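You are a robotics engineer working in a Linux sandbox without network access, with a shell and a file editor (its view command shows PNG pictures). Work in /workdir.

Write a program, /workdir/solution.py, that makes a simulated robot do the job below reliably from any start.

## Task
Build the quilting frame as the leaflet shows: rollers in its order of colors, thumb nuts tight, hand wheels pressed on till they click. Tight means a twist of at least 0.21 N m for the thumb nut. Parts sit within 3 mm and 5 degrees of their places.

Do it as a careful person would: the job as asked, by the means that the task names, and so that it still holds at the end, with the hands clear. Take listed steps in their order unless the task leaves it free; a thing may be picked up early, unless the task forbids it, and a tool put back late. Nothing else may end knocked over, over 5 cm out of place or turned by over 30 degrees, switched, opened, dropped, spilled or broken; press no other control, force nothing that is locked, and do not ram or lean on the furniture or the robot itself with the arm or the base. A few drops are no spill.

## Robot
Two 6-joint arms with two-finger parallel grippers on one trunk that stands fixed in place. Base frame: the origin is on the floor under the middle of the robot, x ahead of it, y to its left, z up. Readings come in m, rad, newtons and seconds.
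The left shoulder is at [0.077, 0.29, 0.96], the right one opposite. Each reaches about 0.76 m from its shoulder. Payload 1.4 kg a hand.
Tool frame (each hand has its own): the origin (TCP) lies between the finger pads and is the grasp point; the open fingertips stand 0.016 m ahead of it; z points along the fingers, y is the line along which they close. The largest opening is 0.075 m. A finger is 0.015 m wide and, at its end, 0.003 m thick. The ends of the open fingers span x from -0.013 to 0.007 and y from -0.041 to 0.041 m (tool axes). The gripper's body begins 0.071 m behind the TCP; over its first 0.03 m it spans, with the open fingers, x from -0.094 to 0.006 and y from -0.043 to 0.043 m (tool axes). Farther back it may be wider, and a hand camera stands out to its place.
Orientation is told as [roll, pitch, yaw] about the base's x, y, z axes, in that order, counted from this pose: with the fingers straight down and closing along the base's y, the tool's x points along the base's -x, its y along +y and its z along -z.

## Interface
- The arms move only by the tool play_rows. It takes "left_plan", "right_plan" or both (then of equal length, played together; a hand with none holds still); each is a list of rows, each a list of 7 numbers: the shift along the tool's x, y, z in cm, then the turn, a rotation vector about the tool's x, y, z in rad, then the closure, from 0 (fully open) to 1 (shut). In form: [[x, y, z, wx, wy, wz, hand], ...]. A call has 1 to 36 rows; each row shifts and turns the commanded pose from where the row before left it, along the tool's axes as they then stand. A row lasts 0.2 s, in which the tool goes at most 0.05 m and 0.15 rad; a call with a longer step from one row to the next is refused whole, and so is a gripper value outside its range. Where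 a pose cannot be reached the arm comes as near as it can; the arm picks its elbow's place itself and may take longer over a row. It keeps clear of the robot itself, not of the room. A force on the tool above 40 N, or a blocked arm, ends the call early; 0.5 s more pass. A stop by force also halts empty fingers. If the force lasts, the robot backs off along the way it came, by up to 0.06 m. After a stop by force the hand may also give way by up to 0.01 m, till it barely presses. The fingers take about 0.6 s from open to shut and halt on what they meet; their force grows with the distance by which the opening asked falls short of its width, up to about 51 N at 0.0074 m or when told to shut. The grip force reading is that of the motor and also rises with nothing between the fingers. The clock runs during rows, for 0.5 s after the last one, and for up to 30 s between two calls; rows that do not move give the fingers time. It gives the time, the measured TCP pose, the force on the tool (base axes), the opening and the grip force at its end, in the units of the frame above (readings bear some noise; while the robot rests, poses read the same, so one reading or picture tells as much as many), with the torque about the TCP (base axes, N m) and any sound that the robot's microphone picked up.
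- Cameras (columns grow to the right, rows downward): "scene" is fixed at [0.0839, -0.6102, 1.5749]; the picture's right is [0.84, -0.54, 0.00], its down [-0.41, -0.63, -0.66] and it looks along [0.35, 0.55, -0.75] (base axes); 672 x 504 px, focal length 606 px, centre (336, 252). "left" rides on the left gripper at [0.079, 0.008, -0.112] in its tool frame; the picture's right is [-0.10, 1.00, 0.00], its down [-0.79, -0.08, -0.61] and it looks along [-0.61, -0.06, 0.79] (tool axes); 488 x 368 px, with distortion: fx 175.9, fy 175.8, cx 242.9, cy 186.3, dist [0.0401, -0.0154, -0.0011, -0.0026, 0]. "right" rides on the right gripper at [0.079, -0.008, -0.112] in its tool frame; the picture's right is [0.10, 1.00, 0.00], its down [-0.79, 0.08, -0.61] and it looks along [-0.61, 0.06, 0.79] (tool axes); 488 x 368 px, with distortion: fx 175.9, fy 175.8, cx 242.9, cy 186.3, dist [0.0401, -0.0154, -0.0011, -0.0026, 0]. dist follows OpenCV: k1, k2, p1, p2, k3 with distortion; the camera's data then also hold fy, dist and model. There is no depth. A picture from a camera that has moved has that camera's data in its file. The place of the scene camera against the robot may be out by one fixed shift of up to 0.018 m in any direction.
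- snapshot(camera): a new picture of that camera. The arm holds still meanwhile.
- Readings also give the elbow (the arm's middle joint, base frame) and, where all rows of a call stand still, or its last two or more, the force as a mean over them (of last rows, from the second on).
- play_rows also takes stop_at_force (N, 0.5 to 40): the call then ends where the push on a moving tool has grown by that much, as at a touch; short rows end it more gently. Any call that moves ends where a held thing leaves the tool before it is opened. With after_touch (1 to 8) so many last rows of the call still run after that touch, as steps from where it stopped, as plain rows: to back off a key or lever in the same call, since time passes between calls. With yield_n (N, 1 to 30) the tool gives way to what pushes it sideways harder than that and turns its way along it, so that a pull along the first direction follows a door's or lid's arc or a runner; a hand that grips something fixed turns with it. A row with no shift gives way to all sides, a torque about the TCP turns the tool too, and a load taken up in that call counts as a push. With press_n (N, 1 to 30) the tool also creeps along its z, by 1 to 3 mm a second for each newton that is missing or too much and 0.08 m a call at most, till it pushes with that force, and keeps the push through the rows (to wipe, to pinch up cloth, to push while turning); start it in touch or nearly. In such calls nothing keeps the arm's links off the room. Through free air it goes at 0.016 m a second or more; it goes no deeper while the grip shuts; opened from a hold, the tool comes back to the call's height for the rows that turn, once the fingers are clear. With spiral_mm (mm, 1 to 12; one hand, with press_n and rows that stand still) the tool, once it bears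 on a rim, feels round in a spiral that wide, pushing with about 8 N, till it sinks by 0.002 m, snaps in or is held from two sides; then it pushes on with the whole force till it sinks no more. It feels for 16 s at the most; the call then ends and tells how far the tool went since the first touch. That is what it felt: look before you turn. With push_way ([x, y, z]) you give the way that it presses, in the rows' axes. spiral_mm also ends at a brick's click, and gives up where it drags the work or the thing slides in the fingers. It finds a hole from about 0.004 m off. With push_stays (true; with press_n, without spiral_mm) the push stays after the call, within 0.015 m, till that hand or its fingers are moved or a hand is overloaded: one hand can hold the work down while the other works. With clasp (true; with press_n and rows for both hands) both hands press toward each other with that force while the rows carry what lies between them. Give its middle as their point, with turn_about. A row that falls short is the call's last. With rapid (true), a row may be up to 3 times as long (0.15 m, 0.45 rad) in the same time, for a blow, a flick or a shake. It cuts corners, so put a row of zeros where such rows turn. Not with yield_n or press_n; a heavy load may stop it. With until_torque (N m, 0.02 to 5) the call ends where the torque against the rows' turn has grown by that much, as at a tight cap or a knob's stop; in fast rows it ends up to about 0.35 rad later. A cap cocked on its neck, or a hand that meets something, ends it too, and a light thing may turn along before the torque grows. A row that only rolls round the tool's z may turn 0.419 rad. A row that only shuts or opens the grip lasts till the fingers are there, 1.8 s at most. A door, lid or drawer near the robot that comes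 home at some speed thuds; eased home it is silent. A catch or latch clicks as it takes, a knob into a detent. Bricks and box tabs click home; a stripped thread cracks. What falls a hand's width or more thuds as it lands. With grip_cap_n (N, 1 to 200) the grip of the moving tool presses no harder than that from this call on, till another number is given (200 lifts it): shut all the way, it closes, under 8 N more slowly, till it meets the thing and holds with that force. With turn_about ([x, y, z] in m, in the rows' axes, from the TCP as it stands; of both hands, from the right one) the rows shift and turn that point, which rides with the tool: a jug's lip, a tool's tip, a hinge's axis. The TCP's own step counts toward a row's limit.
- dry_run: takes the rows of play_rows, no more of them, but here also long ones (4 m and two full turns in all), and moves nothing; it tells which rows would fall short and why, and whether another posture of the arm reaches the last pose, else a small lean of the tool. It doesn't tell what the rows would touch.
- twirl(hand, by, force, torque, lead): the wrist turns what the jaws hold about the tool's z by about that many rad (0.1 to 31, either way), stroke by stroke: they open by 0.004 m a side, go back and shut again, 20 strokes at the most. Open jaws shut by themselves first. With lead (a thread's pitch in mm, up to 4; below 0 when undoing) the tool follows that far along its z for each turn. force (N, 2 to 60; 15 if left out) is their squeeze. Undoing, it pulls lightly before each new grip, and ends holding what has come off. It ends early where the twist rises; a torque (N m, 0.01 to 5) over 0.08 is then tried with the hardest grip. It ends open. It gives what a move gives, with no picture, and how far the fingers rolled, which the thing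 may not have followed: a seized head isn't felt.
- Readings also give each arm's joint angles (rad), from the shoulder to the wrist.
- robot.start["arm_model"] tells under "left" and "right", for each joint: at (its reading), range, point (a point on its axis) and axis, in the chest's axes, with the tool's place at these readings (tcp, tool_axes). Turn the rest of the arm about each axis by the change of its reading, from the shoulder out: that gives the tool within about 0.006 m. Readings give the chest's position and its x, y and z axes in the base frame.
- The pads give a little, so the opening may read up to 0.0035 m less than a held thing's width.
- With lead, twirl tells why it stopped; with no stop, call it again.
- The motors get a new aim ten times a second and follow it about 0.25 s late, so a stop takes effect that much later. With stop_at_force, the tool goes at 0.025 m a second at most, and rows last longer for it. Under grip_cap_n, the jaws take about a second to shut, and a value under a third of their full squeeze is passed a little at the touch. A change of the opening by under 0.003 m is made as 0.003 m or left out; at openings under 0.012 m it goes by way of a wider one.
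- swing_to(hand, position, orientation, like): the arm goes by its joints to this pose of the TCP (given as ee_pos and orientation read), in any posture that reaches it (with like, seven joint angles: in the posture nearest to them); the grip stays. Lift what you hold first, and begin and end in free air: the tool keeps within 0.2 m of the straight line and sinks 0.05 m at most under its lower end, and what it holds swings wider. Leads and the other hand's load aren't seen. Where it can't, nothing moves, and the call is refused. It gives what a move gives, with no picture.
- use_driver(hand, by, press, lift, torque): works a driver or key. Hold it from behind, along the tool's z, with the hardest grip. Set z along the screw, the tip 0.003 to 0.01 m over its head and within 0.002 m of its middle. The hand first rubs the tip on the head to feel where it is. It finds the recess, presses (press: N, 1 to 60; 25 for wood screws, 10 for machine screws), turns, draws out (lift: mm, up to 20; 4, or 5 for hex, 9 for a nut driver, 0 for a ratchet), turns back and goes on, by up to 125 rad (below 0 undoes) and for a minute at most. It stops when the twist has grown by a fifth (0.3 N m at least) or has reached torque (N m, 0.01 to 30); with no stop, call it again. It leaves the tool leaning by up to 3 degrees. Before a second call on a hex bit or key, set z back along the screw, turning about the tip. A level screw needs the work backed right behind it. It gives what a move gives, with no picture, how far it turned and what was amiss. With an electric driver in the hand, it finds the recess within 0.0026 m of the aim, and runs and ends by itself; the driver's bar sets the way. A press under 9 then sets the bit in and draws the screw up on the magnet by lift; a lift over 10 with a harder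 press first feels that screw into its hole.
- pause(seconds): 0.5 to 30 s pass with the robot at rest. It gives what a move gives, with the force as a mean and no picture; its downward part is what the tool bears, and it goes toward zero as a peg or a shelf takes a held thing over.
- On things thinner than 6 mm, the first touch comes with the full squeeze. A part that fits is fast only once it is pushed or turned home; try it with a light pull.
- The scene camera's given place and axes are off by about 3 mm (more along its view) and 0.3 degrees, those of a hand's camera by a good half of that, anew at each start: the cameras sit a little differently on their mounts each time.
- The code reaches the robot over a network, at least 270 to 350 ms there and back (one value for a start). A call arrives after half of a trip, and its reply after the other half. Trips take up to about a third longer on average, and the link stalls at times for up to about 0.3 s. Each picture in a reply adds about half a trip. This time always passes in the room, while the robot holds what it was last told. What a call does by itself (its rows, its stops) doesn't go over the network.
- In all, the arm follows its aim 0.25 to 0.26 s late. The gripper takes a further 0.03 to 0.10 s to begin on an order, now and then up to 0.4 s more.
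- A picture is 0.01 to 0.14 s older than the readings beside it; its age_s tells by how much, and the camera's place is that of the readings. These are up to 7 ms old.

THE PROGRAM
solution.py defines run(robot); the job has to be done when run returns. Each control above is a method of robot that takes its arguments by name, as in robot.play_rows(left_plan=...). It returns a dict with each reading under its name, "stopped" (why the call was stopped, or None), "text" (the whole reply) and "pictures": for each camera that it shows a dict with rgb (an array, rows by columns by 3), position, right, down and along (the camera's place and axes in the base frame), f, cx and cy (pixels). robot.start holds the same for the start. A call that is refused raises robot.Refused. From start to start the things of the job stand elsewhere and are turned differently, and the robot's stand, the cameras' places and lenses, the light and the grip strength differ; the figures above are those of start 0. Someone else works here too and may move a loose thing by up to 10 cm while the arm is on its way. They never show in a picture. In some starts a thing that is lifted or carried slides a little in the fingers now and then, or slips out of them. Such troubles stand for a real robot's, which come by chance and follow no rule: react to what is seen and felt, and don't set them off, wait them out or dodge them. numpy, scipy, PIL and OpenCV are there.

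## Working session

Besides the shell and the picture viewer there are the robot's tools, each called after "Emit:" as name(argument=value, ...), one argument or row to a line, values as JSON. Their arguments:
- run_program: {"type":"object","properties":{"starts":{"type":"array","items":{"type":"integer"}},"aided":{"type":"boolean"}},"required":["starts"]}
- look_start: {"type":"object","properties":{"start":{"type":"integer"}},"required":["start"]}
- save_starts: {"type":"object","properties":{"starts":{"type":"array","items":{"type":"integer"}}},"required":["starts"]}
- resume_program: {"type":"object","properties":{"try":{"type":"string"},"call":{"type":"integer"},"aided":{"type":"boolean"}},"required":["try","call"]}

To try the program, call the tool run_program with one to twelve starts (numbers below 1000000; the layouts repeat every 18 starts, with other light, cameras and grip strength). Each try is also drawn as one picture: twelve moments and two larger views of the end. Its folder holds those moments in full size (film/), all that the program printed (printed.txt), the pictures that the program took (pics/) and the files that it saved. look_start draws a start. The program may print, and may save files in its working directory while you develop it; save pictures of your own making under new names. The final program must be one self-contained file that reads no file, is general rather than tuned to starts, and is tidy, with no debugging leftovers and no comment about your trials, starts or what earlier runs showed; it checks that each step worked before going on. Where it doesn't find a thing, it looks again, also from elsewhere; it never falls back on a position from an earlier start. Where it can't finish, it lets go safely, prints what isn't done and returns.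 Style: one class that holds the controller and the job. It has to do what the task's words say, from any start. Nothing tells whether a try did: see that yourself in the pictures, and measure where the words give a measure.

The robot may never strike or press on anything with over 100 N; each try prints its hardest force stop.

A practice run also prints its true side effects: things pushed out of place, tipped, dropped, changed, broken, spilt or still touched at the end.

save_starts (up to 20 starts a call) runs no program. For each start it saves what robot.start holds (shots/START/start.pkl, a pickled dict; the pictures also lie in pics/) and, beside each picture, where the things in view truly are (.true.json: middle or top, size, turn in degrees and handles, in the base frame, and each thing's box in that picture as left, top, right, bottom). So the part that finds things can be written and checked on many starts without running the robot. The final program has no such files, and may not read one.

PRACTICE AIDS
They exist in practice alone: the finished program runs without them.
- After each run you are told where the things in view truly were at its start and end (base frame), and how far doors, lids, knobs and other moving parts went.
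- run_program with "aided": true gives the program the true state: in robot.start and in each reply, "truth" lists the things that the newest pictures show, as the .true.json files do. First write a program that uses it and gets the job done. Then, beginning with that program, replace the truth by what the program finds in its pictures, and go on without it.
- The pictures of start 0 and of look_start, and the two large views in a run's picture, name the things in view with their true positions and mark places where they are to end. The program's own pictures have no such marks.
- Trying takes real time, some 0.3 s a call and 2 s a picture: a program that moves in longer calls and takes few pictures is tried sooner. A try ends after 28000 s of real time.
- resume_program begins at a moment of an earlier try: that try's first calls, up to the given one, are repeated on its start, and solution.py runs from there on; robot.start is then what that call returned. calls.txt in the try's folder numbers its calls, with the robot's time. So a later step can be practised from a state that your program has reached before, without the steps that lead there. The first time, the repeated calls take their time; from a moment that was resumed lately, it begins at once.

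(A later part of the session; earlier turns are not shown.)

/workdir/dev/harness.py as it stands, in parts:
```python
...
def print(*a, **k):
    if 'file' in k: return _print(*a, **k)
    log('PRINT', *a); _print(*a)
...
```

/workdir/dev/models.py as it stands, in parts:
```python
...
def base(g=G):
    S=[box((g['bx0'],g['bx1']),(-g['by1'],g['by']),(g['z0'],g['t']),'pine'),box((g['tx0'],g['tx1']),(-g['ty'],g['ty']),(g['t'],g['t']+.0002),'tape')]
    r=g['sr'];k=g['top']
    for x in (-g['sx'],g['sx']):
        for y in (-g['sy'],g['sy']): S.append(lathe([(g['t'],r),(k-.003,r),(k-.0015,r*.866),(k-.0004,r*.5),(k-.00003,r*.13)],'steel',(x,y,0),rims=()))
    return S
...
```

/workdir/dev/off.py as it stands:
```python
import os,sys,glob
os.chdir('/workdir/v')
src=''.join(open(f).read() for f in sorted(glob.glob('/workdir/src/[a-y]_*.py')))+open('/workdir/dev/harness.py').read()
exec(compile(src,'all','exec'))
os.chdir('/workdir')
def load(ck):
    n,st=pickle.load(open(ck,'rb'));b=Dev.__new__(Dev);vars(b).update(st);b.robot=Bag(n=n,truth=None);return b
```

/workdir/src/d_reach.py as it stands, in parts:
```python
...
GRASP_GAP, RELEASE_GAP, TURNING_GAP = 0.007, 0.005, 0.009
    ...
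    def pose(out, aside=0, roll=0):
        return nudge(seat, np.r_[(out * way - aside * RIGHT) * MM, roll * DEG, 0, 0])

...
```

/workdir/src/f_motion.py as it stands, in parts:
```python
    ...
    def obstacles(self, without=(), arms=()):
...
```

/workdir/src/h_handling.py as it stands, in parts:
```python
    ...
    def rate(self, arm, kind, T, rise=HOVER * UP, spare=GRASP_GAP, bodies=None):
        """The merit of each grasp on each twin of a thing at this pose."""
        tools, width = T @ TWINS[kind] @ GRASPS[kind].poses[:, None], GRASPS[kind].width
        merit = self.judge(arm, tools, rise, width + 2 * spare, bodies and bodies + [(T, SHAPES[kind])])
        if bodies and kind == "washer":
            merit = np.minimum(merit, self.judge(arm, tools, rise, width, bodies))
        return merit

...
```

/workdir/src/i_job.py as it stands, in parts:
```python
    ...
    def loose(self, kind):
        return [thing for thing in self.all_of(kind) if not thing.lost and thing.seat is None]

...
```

Emit:
run_program(
  starts=[43,45,51,53,52,37,39,41,42,40],
  aided=true,
)

```text
start 43: the program ran to its end; ended at 667 s after 301 calls; force stops 0; side effects: none; picture: runs/027_start43/film.png
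truly, at the start (base frame, m): frame base middle [0.556, -0.021, 0.792], turned -89.0 degrees; side cheek middle [0.504, -0.186, 0.767], turned -94.0 degrees; cap rail middle [0.561, -0.311, 0.747], turned -91.0 degrees; side cheek middle [0.497, -0.243, 0.767], turned -83.0 degrees; cap rail middle [0.518, -0.351, 0.747], turned -90.0 degrees; orange roller middle [0.55, 0.153, 0.76], turned -94.0 degrees; white roller middle [0.557, 0.256, 0.76], turned -94.0 degrees; blue roller middle [0.553, 0.205, 0.76], turned -94.0 degrees; washer middle [0.525, 0.401, 0.756], turned 4.0 degrees; washer middle [0.579, 0.405, 0.756], turned 4.0 degrees; washer middle [0.633, 0.409, 0.756], turned 4.0 degrees; washer middle [0.687, 0.413, 0.756], turned 4.0 degrees; hand wheel middle [0.398, 0.314, 0.749], turned -6.0 degrees; hand wheel middle [0.494, 0.326, 0.749], turned -2.0 degrees; hand wheel middle [0.628, 0.323, 0.749], turned 10.0 degrees; thumb nut middle [0.448, -0.427, 0.748], turned 5.0 degrees
truly, at the end (base frame, m): frame base middle [0.501, -0.021, 0.792], turned -98.0 degrees; side cheek middle [0.486, -0.12, 0.785], turned -99.0 degrees; cap rail middle [0.515, 0.08, 0.82], turned -98.0 degrees; side cheek middle [0.514, 0.078, 0.785], turned -98.0 degrees; cap rail middle [0.488, -0.121, 0.82], turned -98.0 degrees; orange roller middle [0.442, -0.019, 0.806], turned -8.0 degrees; white roller middle [0.5, -0.027, 0.806], turned -8.0 degrees; blue roller middle [0.556, -0.036, 0.806], turned -8.0 degrees; washer middle [0.608, 0.065, 0.828], turned -35.0 degrees; washer middle [0.579, 0.405, 0.756], turned 5.0 degrees; washer middle [0.633, 0.409, 0.756], turned 5.0 degrees; washer middle [0.687, 0.413, 0.756], turned 5.0 degrees; hand wheel middle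 [0.398, 0.314, 0.749], turned -6.0 degrees; hand wheel middle [0.494, 0.326, 0.749], turned -2.0 degrees; hand wheel middle [0.628, 0.323, 0.749], turned 10.0 degrees; thumb nut middle [0.448, -0.427, 0.748], turned 5.0 degrees
Mishap: the washer lies where no hand can take it.
Mishap: the washer lies where no hand can take it.
Mishap: the washer lies where no hand can take it.
Mishap: the washer lies where no hand can take it.
Mishap: the washer lies where no hand can take it.
Mishap: the washer lies where no hand can take it.
Mishap: the washer lies where no hand can take it.
Giving up: the washer lies where no hand can take it.
Not done: washer, washer, washer, nut, nut, nut, nut, wheel, wheel, wheel.

start 45: the program ran to its end; ended at 972 s after 367 calls; force stops 0; side effects: none; picture: runs/027_start45/film.png
truly, at the start (base frame, m): frame base middle [0.543, -0.015, 0.792], turned -91.0 degrees; side cheek middle [0.553, -0.203, 0.767], turned -93.0 degrees; cap rail middle [0.553, -0.307, 0.747], turned -89.0 degrees; side cheek middle [0.485, -0.251, 0.767], turned -91.0 degrees; cap rail middle [0.659, -0.36, 0.747], turned -83.0 degrees; orange roller middle [0.593, 0.179, 0.76], turned -90.0 degrees; white roller middle [0.593, 0.283, 0.76], turned -90.0 degrees; blue roller middle [0.593, 0.231, 0.76], turned -90.0 degrees; washer middle [0.436, 0.425, 0.756], turned -1.0 degrees; washer middle [0.49, 0.425, 0.756], turned -1.0 degrees; washer middle [0.544, 0.424, 0.756], turned -1.0 degrees; washer middle [0.598, 0.423, 0.756], turned -1.0 degrees; hand wheel middle [0.441, 0.323, 0.749], turned 8.0 degrees; hand wheel middle [0.545, 0.348, 0.749], turned 8.0 degrees; hand wheel middle [0.635, 0.339, 0.749], turned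 3.0 degrees; thumb nut middle [0.413, -0.402, 0.748], turned -12.0 degrees
truly, at the end (base frame, m): frame base middle [0.54, -0.01, 0.792], turned -90.0 degrees; side cheek middle [0.541, 0.091, 0.785], turned -90.0 degrees; cap rail middle [0.553, -0.307, 0.747], turned -89.0 degrees; side cheek middle [0.539, -0.11, 0.785], turned -91.0 degrees; cap rail middle [0.659, -0.36, 0.747], turned -83.0 degrees; orange roller middle [0.593, 0.179, 0.76], turned -90.0 degrees; white roller middle [0.593, 0.283, 0.76], turned -90.0 degrees; blue roller middle [0.593, 0.231, 0.76], turned -90.0 degrees; washer middle [0.436, 0.425, 0.756], turned -1.0 degrees; washer middle [0.49, 0.425, 0.756], turned -1.0 degrees; washer middle [0.544, 0.424, 0.756], turned -1.0 degrees; washer middle [0.598, 0.423, 0.756], turned -1.0 degrees; hand wheel middle [0.441, 0.323, 0.749], turned 8.0 degrees; hand wheel middle [0.545, 0.348, 0.749], turned 8.0 degrees; hand wheel middle [0.635, 0.339, 0.749], turned 3.0 degrees; thumb nut middle [0.413, -0.402, 0.748], turned -12.0 degrees
The cheek catches on its way in.
The cheek catches on its way in.
The cheek catches on its way in.
The cheek catches on its way in.
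The cheek catches on its way in.
Mishap: the cheek does not go in.
Mishap: the right hand was stopped: stopped in row 4 (right hand): the held thing left the tool; the commanded pose is now the measured one.
Mishap: no cheek is to be found.
Mishap: no cheek is to be found.
Mishap: no cheek is to be found.
Mishap: no cheek is to be found.
Mishap: no cheek is to be found.
Mishap: no cheek is to be found.
Giving up: no cheek is to be found.
Not done: cheek, orange, white, blue, rail, rail, washer, washer, washer, washer, nut, nut, nut, nut, wheel, wheel, wheel.

start 51: the program ran to its end; ended at 740 s after 320 calls; force stops 0; side effects: none; picture: runs/027_start51/film.png
truly, at the start (base frame, m): frame base middle [0.559, -0.008, 0.792], turned -88.0 degrees; side cheek middle [0.546, -0.185, 0.767], turned -97.0 degrees; cap rail middle [0.536, -0.314, 0.747], turned -86.0 degrees; side cheek middle [0.527, -0.262, 0.767], turned -89.0 degrees; cap rail middle [0.56, -0.358, 0.747], turned -90.0 degrees; orange roller middle [0.563, 0.167, 0.76], turned -90.0 degrees; white roller middle [0.563, 0.271, 0.76], turned -90.0 degrees; blue roller middle [0.563, 0.219, 0.76], turned -90.0 degrees; washer middle [0.479, 0.406, 0.756], turned 37.0 degrees; washer middle [0.522, 0.439, 0.756], turned 37.0 degrees; washer middle [0.565, 0.472, 0.756], turned 37.0 degrees; washer middle [0.608, 0.505, 0.756], turned 37.0 degrees; hand wheel middle [0.428, 0.328, 0.749], turned -10.0 degrees; hand wheel middle [0.546, 0.336, 0.749], turned -1.0 degrees; hand wheel middle [0.657, 0.337, 0.749], turned 22.0 degrees; thumb nut middle [0.456, -0.43, 0.748], turned -1.0 degrees
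truly, at the end (base frame, m): frame base middle [0.501, -0.023, 0.792], turned -100.0 degrees; side cheek middle [0.516, 0.075, 0.785], turned -100.0 degrees; cap rail middle [0.516, 0.075, 0.82], turned -100.0 degrees; side cheek middle [0.483, -0.121, 0.785], turned -100.0 degrees; cap rail middle [0.484, -0.121, 0.822], turned -100.0 degrees; orange roller middle [0.441, -0.02, 0.806], turned -10.0 degrees; white roller middle [0.499, -0.029, 0.806], turned -9.0 degrees; blue roller middle [0.556, -0.04, 0.806], turned -10.0 degrees; washer middle [0.479, 0.406, 0.756], turned 37.0 degrees; washer middle [0.522, 0.439, 0.756], turned 37.0 degrees; washer middle [0.609, 0.061, 0.828], turned -34.0 degrees; washer middle [0.608, 0.505, 0.756], turned 37.0 degrees; hand wheel middle [0.428, 0.328, 0.749], turned -10.0 degrees; hand wheel middle [0.546, 0.336, 0.749], turned -1.0 degrees; hand wheel middle [0.657, 0.337, 0.749], turned 22.0 degrees; thumb nut middle [0.456, -0.43, 0.748], turned -1.0 degrees
Mishap: the washer lies where no hand can take it.
Mishap: the washer lies where no hand can take it.
Mishap: the washer lies where no hand can take it.
Mishap: the washer lies where no hand can take it.
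Mishap: the washer lies where no hand can take it.
Mishap: the washer lies where no hand can take it.
Mishap: the washer lies where no hand can take it.
Giving up: the washer lies where no hand can take it.
Not done: washer, washer, washer, nut, nut, nut, nut, wheel, wheel, wheel.

start 53: the program ran to its end; ended at 722 s after 322 calls; force stops 0; side effects: none; picture: runs/027_start53/film.png
truly, at the start (base frame, m): frame base middle [0.551, -0.014, 0.792], turned -94.0 degrees; side cheek middle [0.529, -0.198, 0.767], turned -95.0 degrees; cap rail middle [0.539, -0.298, 0.747], turned -93.0 degrees; side cheek middle [0.56, -0.252, 0.767], turned -89.0 degrees; cap rail middle [0.527, -0.372, 0.747], turned -91.0 degrees; orange roller middle [0.575, 0.17, 0.76], turned -88.0 degrees; white roller middle [0.572, 0.274, 0.76], turned -88.0 degrees; blue roller middle [0.573, 0.222, 0.76], turned -88.0 degrees; washer middle [0.41, 0.436, 0.756], turned -1.0 degrees; washer middle [0.464, 0.435, 0.756], turned -1.0 degrees; washer middle [0.518, 0.434, 0.756], turned -1.0 degrees; washer middle [0.572, 0.433, 0.756], turned -1.0 degrees; hand wheel middle [0.411, 0.314, 0.749], turned 24.0 degrees; hand wheel middle [0.525, 0.337, 0.749], turned -15.0 degrees; hand wheel middle [0.646, 0.374, 0.749], turned -14.0 degrees; thumb nut middle [0.47, -0.425, 0.748], turned 5.0 degrees
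truly, at the end (base frame, m): frame base middle [0.495, -0.015, 0.792], turned -101.0 degrees; side cheek middle [0.513, 0.084, 0.785], turned -100.0 degrees; cap rail middle [0.476, -0.114, 0.82], turned -100.0 degrees; side cheek middle [0.477, -0.113, 0.785], turned -100.0 degrees; cap rail middle [0.514, 0.084, 0.82], turned -101.0 degrees; orange roller middle [0.437, -0.01, 0.806], turned -10.0 degrees; white roller middle [0.494, -0.02, 0.806], turned -10.0 degrees; blue roller middle [0.551, -0.031, 0.806], turned -10.0 degrees; washer middle [0.41, 0.436, 0.756], turned -1.0 degrees; washer middle [0.605, 0.066, 0.828], turned -50.0 degrees; washer middle [0.572, 0.433, 0.756], turned -1.0 degrees; hand wheel middle [0.411, 0.314, 0.749], turned 24.0 degrees; hand wheel middle [0.525, 0.337, 0.749], turned -15.0 degrees; hand wheel middle [0.646, 0.374, 0.749], turned -14.0 degrees; thumb nut middle [0.47, -0.425, 0.748], turned 5.0 degrees; thumb nut middle [0.531, -0.425, 0.748], turned -7.0 degrees
The rail catches on its way in.
The rail catches on its way in.
Mishap: the washer lies where no hand can take it.
Mishap: the washer lies where no hand can take it.
Mishap: the washer lies where no hand can take it.
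Mishap: the washer lies where no hand can take it.
Mishap: the washer lies where no hand can take it.
Mishap: the washer lies where no hand can take it.
Mishap: the washer lies where no hand can take it.
Giving up: the washer lies where no hand can take it.
Not done: washer, washer, washer, nut, nut, nut, nut, wheel, wheel, wheel.

start 52: the program ran to its end; ended at 680 s after 300 calls; force stops 0; side effects: none; picture: runs/027_start52/film.png
truly, at the start (base frame, m): frame base middle [0.556, -0.01, 0.792], turned -91.0 degrees; side cheek middle [0.543, -0.182, 0.767], turned -88.0 degrees; cap rail middle [0.555, -0.309, 0.747], turned -92.0 degrees; side cheek middle [0.566, -0.244, 0.767], turned -81.0 degrees; cap rail middle [0.55, -0.359, 0.747], turned -88.0 degrees; orange roller middle [0.572, 0.174, 0.76], turned -92.0 degrees; white roller middle [0.576, 0.278, 0.76], turned -92.0 degrees; blue roller middle [0.574, 0.226, 0.76], turned -92.0 degrees; washer middle [0.445, 0.455, 0.756], turned -12.0 degrees; washer middle [0.497, 0.444, 0.756], turned -12.0 degrees; washer middle [0.55, 0.432, 0.756], turned -12.0 degrees; washer middle [0.603, 0.421, 0.756], turned -12.0 degrees; hand wheel middle [0.416, 0.324, 0.749], turned -2.0 degrees; hand wheel middle [0.556, 0.35, 0.749], turned -28.0 degrees; hand wheel middle [0.65, 0.357, 0.749], turned -32.0 degrees; thumb nut middle [0.44, -0.421, 0.748], turned -17.0 degrees
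truly, at the end (base frame, m): frame base middle [0.501, 0.01, 0.792], turned -98.0 degrees; side cheek middle [0.515, 0.109, 0.785], turned -99.0 degrees; cap rail middle [0.516, 0.11, 0.82], turned -98.0 degrees; side cheek middle [0.485, -0.089, 0.785], turned -99.0 degrees; cap rail middle [0.487, -0.09, 0.82], turned -98.0 degrees; orange roller middle [0.442, 0.013, 0.806], turned -9.0 degrees; white roller middle [0.499, 0.004, 0.806], turned -9.0 degrees; blue roller middle [0.556, -0.004, 0.806], turned -8.0 degrees; washer middle [0.497, 0.444, 0.756], turned -12.0 degrees; washer middle [0.55, 0.432, 0.756], turned -12.0 degrees; washer middle [0.607, 0.095, 0.828], turned -40.0 degrees; hand wheel middle [0.416, 0.324, 0.749], turned -2.0 degrees; hand wheel middle [0.556, 0.35, 0.749], turned -28.0 degrees; hand wheel middle [0.65, 0.357, 0.749], turned -32.0 degrees; thumb nut middle [0.44, -0.421, 0.748], turned -17.0 degrees; thumb nut middle [0.511, -0.435, 0.748], turned -4.0 degrees
Mishap: the washer lies where no hand can take it.
Mishap: the washer lies where no hand can take it.
Mishap: the washer lies where no hand can take it.
Mishap: the washer lies where no hand can take it.
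Mishap: the washer lies where no hand can take it.
Mishap: the washer lies where no hand can take it.
Mishap: the washer lies where no hand can take it.
Giving up: the washer lies where no hand can take it.
Not done: washer, washer, washer, nut, nut, nut, nut, wheel, wheel, wheel.

start 37: the program ran to its end; ended at 562 s after 259 calls; force stops 0; side effects: none; picture: runs/027_start37/film.png
truly, at the start (base frame, m): frame base middle [0.542, -0.01, 0.792], turned -93.0 degrees; side cheek middle [0.496, -0.189, 0.767], turned -89.0 degrees; cap rail middle [0.538, -0.312, 0.747], turned -87.0 degrees; side cheek middle [0.56, -0.253, 0.767], turned -86.0 degrees; cap rail middle [0.593, -0.366, 0.747], turned -86.0 degrees; orange roller middle [0.563, 0.167, 0.76], turned -90.0 degrees; white roller middle [0.563, 0.271, 0.76], turned -90.0 degrees; blue roller middle [0.563, 0.219, 0.76], turned -90.0 degrees; washer middle [0.431, 0.463, 0.756], turned -6.0 degrees; washer middle [0.484, 0.457, 0.756], turned -6.0 degrees; washer middle [0.538, 0.451, 0.756], turned -6.0 degrees; washer middle [0.592, 0.445, 0.756], turned -6.0 degrees; hand wheel middle [0.467, 0.345, 0.749], turned -3.0 degrees; hand wheel middle [0.552, 0.38, 0.749], turned 14.0 degrees; hand wheel middle [0.705, 0.339, 0.749], turned 6.0 degrees; thumb nut middle [0.428, -0.396, 0.748], turned -2.0 degrees
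truly, at the end (base frame, m): frame base middle [0.503, -0.029, 0.792], turned -99.0 degrees; side cheek middle [0.518, 0.07, 0.785], turned -99.0 degrees; cap rail middle [0.518, 0.071, 0.82], turned -99.0 degrees; side cheek middle [0.486, -0.128, 0.785], turned -99.0 degrees; cap rail middle [0.594, -0.374, 0.75], turned 93.0 degrees; orange roller middle [0.444, -0.027, 0.806], turned -9.0 degrees; white roller middle [0.501, -0.036, 0.806], turned -9.0 degrees; blue roller middle [0.558, -0.045, 0.806], turned -9.0 degrees; washer middle [0.431, 0.463, 0.756], turned -6.0 degrees; washer middle [0.484, 0.457, 0.756], turned -6.0 degrees; washer middle [0.538, 0.451, 0.756], turned -6.0 degrees; washer middle [0.592, 0.445, 0.756], turned -6.0 degrees; hand wheel middle [0.467, 0.345, 0.749], turned -3.0 degrees; hand wheel middle [0.552, 0.38, 0.749], turned 14.0 degrees; hand wheel middle [0.705, 0.339, 0.749], turned 6.0 degrees; thumb nut middle [0.428, -0.396, 0.748], turned -2.0 degrees
Mishap: an arm was stopped on its way: stopped in row 8 (right hand): the held thing left the tool; the commanded pose is now the measured one.
Mishap: the rail lies where no hand can take it.
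Mishap: the rail lies where no hand can take it.
Mishap: the rail lies where no hand can take it.
Mishap: the rail lies where no hand can take it.
Mishap: the rail lies where no hand can take it.
Mishap: the rail lies where no hand can take it.
Giving up: the rail lies where no hand can take it.
Not done: rail, washer, washer, washer, washer, nut, nut, nut, nut, wheel, wheel, wheel.

start 39: the program ran to its end; ended at 673 s after 300 calls; force stops 0; side effects: none; picture: runs/027_start39/film.png
truly, at the start (base frame, m): frame base middle [0.549, 0.003, 0.792], turned -91.0 degrees; side cheek middle [0.494, -0.178, 0.767], turned -97.0 degrees; cap rail middle [0.554, -0.317, 0.747], turned -89.0 degrees; side cheek middle [0.513, -0.233, 0.767], turned -94.0 degrees; cap rail middle [0.571, -0.368, 0.747], turned -86.0 degrees; orange roller middle [0.587, 0.177, 0.76], turned -92.0 degrees; white roller middle [0.591, 0.281, 0.76], turned -92.0 degrees; blue roller middle [0.589, 0.229, 0.76], turned -92.0 degrees; washer middle [0.444, 0.427, 0.756], turned 11.0 degrees; washer middle [0.497, 0.437, 0.756], turned 11.0 degrees; washer middle [0.55, 0.448, 0.756], turned 11.0 degrees; washer middle [0.603, 0.459, 0.756], turned 11.0 degrees; hand wheel middle [0.425, 0.254, 0.749], turned 28.0 degrees; hand wheel middle [0.493, 0.347, 0.749], turned 21.0 degrees; hand wheel middle [0.665, 0.365, 0.749], turned 20.0 degrees; thumb nut middle [0.399, -0.421, 0.748], turned 13.0 degrees
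truly, at the end (base frame, m): frame base middle [0.508, 0.001, 0.792], turned -101.0 degrees; side cheek middle [0.525, 0.099, 0.785], turned -100.0 degrees; cap rail middle [0.526, 0.099, 0.82], turned -100.0 degrees; side cheek middle [0.49, -0.098, 0.785], turned -100.0 degrees; cap rail middle [0.49, -0.098, 0.822], turned -100.0 degrees; orange roller middle [0.45, 0.003, 0.806], turned -10.0 degrees; white roller middle [0.507, -0.007, 0.806], turned -10.0 degrees; blue roller middle [0.563, -0.016, 0.806], turned -10.0 degrees; washer middle [0.617, 0.082, 0.828], turned -42.0 degrees; washer middle [0.497, 0.438, 0.756], turned 11.0 degrees; washer middle [0.55, 0.448, 0.756], turned 11.0 degrees; washer middle [0.603, 0.459, 0.756], turned 11.0 degrees; hand wheel middle [0.425, 0.254, 0.749], turned 28.0 degrees; hand wheel middle [0.493, 0.347, 0.749], turned 21.0 degrees; hand wheel middle [0.665, 0.365, 0.749], turned 20.0 degrees; thumb nut middle [0.399, -0.421, 0.748], turned 13.0 degrees
Mishap: the washer lies where no hand can take it.
Mishap: the washer lies where no hand can take it.
Mishap: the washer lies where no hand can take it.
Mishap: the washer lies where no hand can take it.
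Mishap: the washer lies where no hand can take it.
Mishap: the washer lies where no hand can take it.
Mishap: the washer lies where no hand can take it.
Giving up: the washer lies where no hand can take it.
Not done: washer, washer, washer, nut, nut, nut, nut, wheel, wheel, wheel.

start 41: the program ran to its end; ended at 303 s after 111 calls; force stops 0; side effects: none; picture: runs/027_start41/film.png
truly, at the start (base frame, m): frame base middle [0.555, -0.01, 0.792], turned -89.0 degrees; side cheek middle [0.505, -0.174, 0.767], turned -91.0 degrees; cap rail middle [0.485, -0.292, 0.747], turned -82.0 degrees; side cheek middle [0.557, -0.227, 0.767], turned -97.0 degrees; cap rail middle [0.589, -0.362, 0.747], turned -97.0 degrees; orange roller middle [0.523, 0.174, 0.76], turned -87.0 degrees; white roller middle [0.518, 0.278, 0.76], turned -87.0 degrees; blue roller middle [0.52, 0.226, 0.76], turned -87.0 degrees; washer middle [0.513, 0.403, 0.756], turned 7.0 degrees; washer middle [0.567, 0.409, 0.756], turned 7.0 degrees; washer middle [0.621, 0.416, 0.756], turned 7.0 degrees; washer middle [0.674, 0.422, 0.756], turned 7.0 degrees; hand wheel middle [0.451, 0.374, 0.749], turned 12.0 degrees; hand wheel middle [0.532, 0.343, 0.749], turned -10.0 degrees; hand wheel middle [0.706, 0.32, 0.749], turned 15.0 degrees; thumb nut middle [0.409, -0.393, 0.748], turned -7.0 degrees
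truly, at the end (base frame, m): frame base middle [0.555, -0.01, 0.792], turned -89.0 degrees; side cheek middle [0.557, -0.11, 0.785], turned -89.0 degrees; cap rail middle [0.485, -0.292, 0.747], turned -82.0 degrees; side cheek middle [0.554, 0.089, 0.785], turned -89.0 degrees; cap rail middle [0.589, -0.362, 0.747], turned -97.0 degrees; orange roller middle [0.523, 0.174, 0.76], turned -87.0 degrees; white roller middle [0.518, 0.278, 0.76], turned -87.0 degrees; blue roller middle [0.52, 0.226, 0.76], turned -87.0 degrees; washer middle [0.513, 0.403, 0.756], turned 7.0 degrees; washer middle [0.567, 0.409, 0.756], turned 7.0 degrees; washer middle [0.621, 0.416, 0.756], turned 7.0 degrees; washer middle [0.674, 0.422, 0.756], turned 7.0 degrees; hand wheel middle [0.451, 0.374, 0.749], turned 12.0 degrees; hand wheel middle [0.532, 0.343, 0.749], turned -10.0 degrees; hand wheel middle [0.706, 0.32, 0.749], turned 15.0 degrees; thumb nut middle [0.409, -0.393, 0.748], turned -7.0 degrees
Mishap: the right hand was stopped: stopped in row 13 (right hand): the held thing left the tool; the commanded pose is now the measured one.
Mishap: the cheek lies where no hand can take it.
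Mishap: the cheek lies where no hand can take it.
Mishap: the cheek lies where no hand can take it.
Mishap: the cheek lies where no hand can take it.
Mishap: the cheek lies where no hand can take it.
Mishap: the cheek lies where no hand can take it.
Giving up: the cheek lies where no hand can take it.
Not done: cheek, orange, white, blue, rail, rail, washer, washer, washer, washer, nut, nut, nut, nut, wheel, wheel, wheel.

start 42: the program ran to its end; ended at 765 s after 347 calls; force stops 0; side effects: none; picture: runs/027_start42/film.png
truly, at the start (base frame, m): frame base middle [0.539, -0.027, 0.792], turned -95.0 degrees; side cheek middle [0.51, -0.189, 0.767], turned -89.0 degrees; cap rail middle [0.573, -0.314, 0.747], turned -90.0 degrees; side cheek middle [0.509, -0.252, 0.767], turned -82.0 degrees; cap rail middle [0.576, -0.355, 0.747], turned -91.0 degrees; orange roller middle [0.573, 0.173, 0.76], turned -92.0 degrees; white roller middle [0.577, 0.277, 0.76], turned -92.0 degrees; blue roller middle [0.575, 0.225, 0.76], turned -92.0 degrees; washer middle [0.446, 0.404, 0.756], turned 12.0 degrees; washer middle [0.498, 0.416, 0.756], turned 12.0 degrees; washer middle [0.551, 0.428, 0.756], turned 12.0 degrees; washer middle [0.604, 0.439, 0.756], turned 12.0 degrees; hand wheel middle [0.465, 0.34, 0.749], turned -3.0 degrees; hand wheel middle [0.545, 0.336, 0.749], turned -3.0 degrees; hand wheel middle [0.759, 0.214, 0.749], turned 10.0 degrees; thumb nut middle [0.42, -0.359, 0.748], turned 23.0 degrees
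truly, at the end (base frame, m): frame base middle [0.499, -0.007, 0.792], turned -90.0 degrees; side cheek middle [0.499, 0.094, 0.785], turned -90.0 degrees; cap rail middle [0.499, 0.094, 0.82], turned -90.0 degrees; side cheek middle [0.499, -0.108, 0.785], turned -90.0 degrees; cap rail middle [0.5, -0.107, 0.82], turned -90.0 degrees; orange roller middle [0.441, -0.013, 0.806], turned 0.0 degrees; white roller middle [0.499, -0.012, 0.806], turned 0.0 degrees; blue roller middle [0.557, -0.013, 0.806], turned 0.0 degrees; washer middle [0.446, 0.404, 0.756], turned 12.0 degrees; washer middle [0.498, 0.416, 0.756], turned 12.0 degrees; washer middle [0.592, 0.093, 0.828], turned -29.0 degrees; washer middle [0.604, 0.439, 0.756], turned 12.0 degrees; hand wheel middle [0.465, 0.34, 0.749], turned -3.0 degrees; hand wheel middle [0.545, 0.336, 0.749], turned -3.0 degrees; hand wheel middle [0.759, 0.214, 0.749], turned 10.0 degrees; thumb nut middle [0.42, -0.359, 0.748], turned 23.0 degrees
The rail catches on its way in.
The rail catches on its way in.
Mishap: the washer lies where no hand can take it.
Mishap: the washer lies where no hand can take it.
Mishap: the washer lies where no hand can take it.
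Mishap: the washer lies where no hand can take it.
Mishap: the washer lies where no hand can take it.
Mishap: the washer lies where no hand can take it.
Mishap: the washer lies where no hand can take it.
Giving up: the washer lies where no hand can take it.
Not done: washer, washer, washer, nut, nut, nut, nut, wheel, wheel, wheel.

start 40: the program ran to its end; ended at 718 s after 319 calls; force stops 0; side effects: none; picture: runs/027_start40/film.png
truly, at the start (base frame, m): frame base middle [0.537, -0.014, 0.792], turned -97.0 degrees; side cheek middle [0.56, -0.19, 0.767], turned -90.0 degrees; cap rail middle [0.514, -0.3, 0.747], turned -99.0 degrees; side cheek middle [0.519, -0.236, 0.767], turned -90.0 degrees; cap rail middle [0.547, -0.361, 0.747], turned -86.0 degrees; orange roller middle [0.563, 0.167, 0.76], turned -90.0 degrees; white roller middle [0.563, 0.271, 0.76], turned -90.0 degrees; blue roller middle [0.563, 0.219, 0.76], turned -90.0 degrees; washer middle [0.485, 0.463, 0.756], turned -15.0 degrees; washer middle [0.537, 0.448, 0.756], turned -15.0 degrees; washer middle [0.589, 0.434, 0.756], turned -15.0 degrees; washer middle [0.641, 0.42, 0.756], turned -15.0 degrees; hand wheel middle [0.418, 0.356, 0.749], turned 4.0 degrees; hand wheel middle [0.524, 0.345, 0.749], turned 2.0 degrees; hand wheel middle [0.654, 0.346, 0.749], turned -7.0 degrees; thumb nut middle [0.441, -0.421, 0.748], turned 8.0 degrees
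truly, at the end (base frame, m): frame base middle [0.497, -0.032, 0.792], turned -100.0 degrees; side cheek middle [0.514, 0.067, 0.785], turned -99.0 degrees; cap rail middle [0.514, 0.067, 0.82], turned -99.0 degrees; side cheek middle [0.479, -0.131, 0.785], turned -100.0 degrees; cap rail middle [0.48, -0.131, 0.82], turned -100.0 degrees; orange roller middle [0.438, -0.028, 0.806], turned -10.0 degrees; white roller middle [0.495, -0.039, 0.806], turned -10.0 degrees; blue roller middle [0.552, -0.048, 0.806], turned -10.0 degrees; washer middle [0.485, 0.463, 0.756], turned -15.0 degrees; washer middle [0.606, 0.05, 0.828], turned -53.0 degrees; washer middle [0.589, 0.434, 0.756], turned -15.0 degrees; washer middle [0.642, 0.42, 0.756], turned -15.0 degrees; hand wheel middle [0.418, 0.356, 0.749], turned 4.0 degrees; hand wheel middle [0.524, 0.345, 0.749], turned 2.0 degrees; hand wheel middle [0.654, 0.346, 0.749], turned -7.0 degrees; thumb nut middle [0.441, -0.421, 0.748], turned 8.0 degrees
Mishap: the washer lies where no hand can take it.
Mishap: the washer lies where no hand can take it.
Mishap: the washer lies where no hand can take it.
Mishap: the washer lies where no hand can take it.
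Mishap: the washer lies where no hand can take it.
Mishap: the washer lies where no hand can take it.
Mishap: the washer lies where no hand can take it.
Giving up: the washer lies where no hand can take it.
Not done: washer, washer, washer, nut, nut, nut, nut, wheel, wheel, wheel.
```

```bash
cd /workdir; cat > dev/q7.py <<'E'
exec(open('/workdir/dev/off.py').read())
for run in sys.argv[1:]:
    b=load(f'runs/{run}/ck_k8.pkl'); f=b.stages[2][3]; base=b.pose(b.base); arm=b.arms['left']
    print(run, (base@f.goal)[:3,3])
    print(' give nobody', b.rate(arm,'washer',base@f.goal,f.rise,RELEASE_GAP,None).max(1).round(2))
    print(' give       ', b.rate(arm,'washer',base@f.goal,f.rise,RELEASE_GAP,b.obstacles()).max(1).round(2))
    for t in b.loose('washer'): print(' take',t.T[:2,3], b.rate(arm,'washer',t.T,bodies=b.obstacles([t])).max(1).round(2))
E
python3 dev/q7.py 027_start43 027_start52 027_start42
```

```text
027_start43 [ 0.579 -0.134  0.835]
 give nobody [-0.56 -0.56 -0.56 -0.56 -0.56 -0.56 -0.56 -0.56 -0.56 -0.56  0.57  1.  ]
 give        [-0.56 -0.56 -0.56 -0.56 -0.56 -0.56 -0.56 -0.56 -0.56 -0.56  0.12  0.11]
 take [0.58  0.405] [-0.32 -0.28 -0.56  0.86  1.    1.    0.9   0.82  0.76  0.71  0.69  0.68]
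 take [0.634 0.409] [-0.56 -0.56 -0.56 -0.56 -0.56  0.44  0.9   0.82  0.76  0.71  0.69  0.68]
 take [0.688 0.413] [-0.56 -0.56 -0.56 -0.56 -0.56 -0.56 -0.56 -0.56  0.76  0.71  0.69  0.63]
027_start52 [ 0.575 -0.101  0.835]
 give nobody [-0.53 -0.53 -0.53 -0.53 -0.53 -0.53 -0.53 -0.53 -0.53  0.36  1.    1.  ]
 give        [-0.53 -0.53 -0.53 -0.53 -0.53 -0.53 -0.53 -0.53 -0.53  0.15  0.12  0.11]
 take [0.443 0.457] [ 0.34  0.18  0.02 -0.22  0.23  0.19 -0.07 -0.03 -0.05 -0.07 -0.29 -0.17]
 take [0.549 0.435] [-0.1   0.06  0.38  1.    1.    1.    0.88  0.8   0.63  0.72  0.66  0.45]
 take [0.496 0.446] [0.99 0.99 0.99 0.78 0.66 0.39 0.12 0.34 0.29 0.33 0.37 0.35]
027_start42 [ 0.591 -0.106  0.835]
 give nobody [-0.56 -0.56 -0.56 -0.56 -0.56 -0.56 -0.56 -0.56 -0.56 -0.56  0.64  1.  ]
 give        [-0.56 -0.56 -0.56 -0.56 -0.56 -0.56 -0.56 -0.56 -0.56 -0.56  0.12  0.11]
 take [0.444 0.406] [1.   1.   1.   0.96 1.   1.   0.9  0.82 0.76 0.72 0.69 0.68]
 take [0.603 0.442] [-0.56 -0.56 -0.56 -0.56 -0.56  0.89  0.9   0.82  0.76  0.71  0.68  0.34]
 take [0.497 0.419] [0.93 1.   1.   1.   1.   1.   0.9  0.82 0.76 0.71 0.69 0.68]
```

```bash
cd /workdir && wc -l src/*.py && ls dev runs
```

```text
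  144 src/a_geo.py
  173 src/b_shapes.py
  233 src/c_vision.py
  145 src/d_reach.py
  209 src/e_belief.py
  203 src/f_motion.py
  161 src/g_finding.py
  166 src/h_handling.py
  135 src/i_job.py
  327 src/j_fit.py
 1896 total
dev:
ba.py
ba0.pkl
ba16.pkl
ba4.pkl
ba9.pkl
c1.py
c2.py
c3.py
ctl0.py
e1.py
e2.py
e3.py
e4.py
e5.py
e6.py
e7.py
ed.py
f.sh
f1.py
f2.py
f3.py
f4.py
harness.py
kin.py
kin0.py
kin_.py
lg.sh
lib.py
load.py
mk.sh
models.py
mont.py
mount.pkl
off.py
ov.py
plot.py
q1.py
q2.py
q3.py
q4.py
q5.py
q6.py
q7.py
s1.py
stiff.py
t1.py
t10.py
t2.py
t3.py
t4.py
t5.py
t6.py
t7.py
t8.py
t9.py
tr.py
tri.py
vis.py
w1.py
w2.py
x0.py
x1.py
x10.py
x2.py
x3.py
x4.py
x5.py
x6.py
x7.py
x8.py
x9.py

runs:
002_start11
003_start2
004_start2
005_start0
005_start16
005_start4
005_start9
006_start2
006_start7
007_start2
007_start7
008_start0
009_start11
010_start18
010_start19
010_start24
010_start27
010_start28
010_start30
010_start35
011_start0
012_start0
013_start0
014_start2
014_start4
015_start2
016_start2
017_start2
018_start2
019_start2
020_start2
021_start2
022_start2
023_start1
023_start3
023_start5
023_start6
024_start0
024_start10
024_start12
024_start13
024_start14
024_start8
025_start14
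026_start0
027_start37
027_start39
027_start40
027_start41
027_start42
027_start43
027_start45
027_start51
027_start52
027_start53
```

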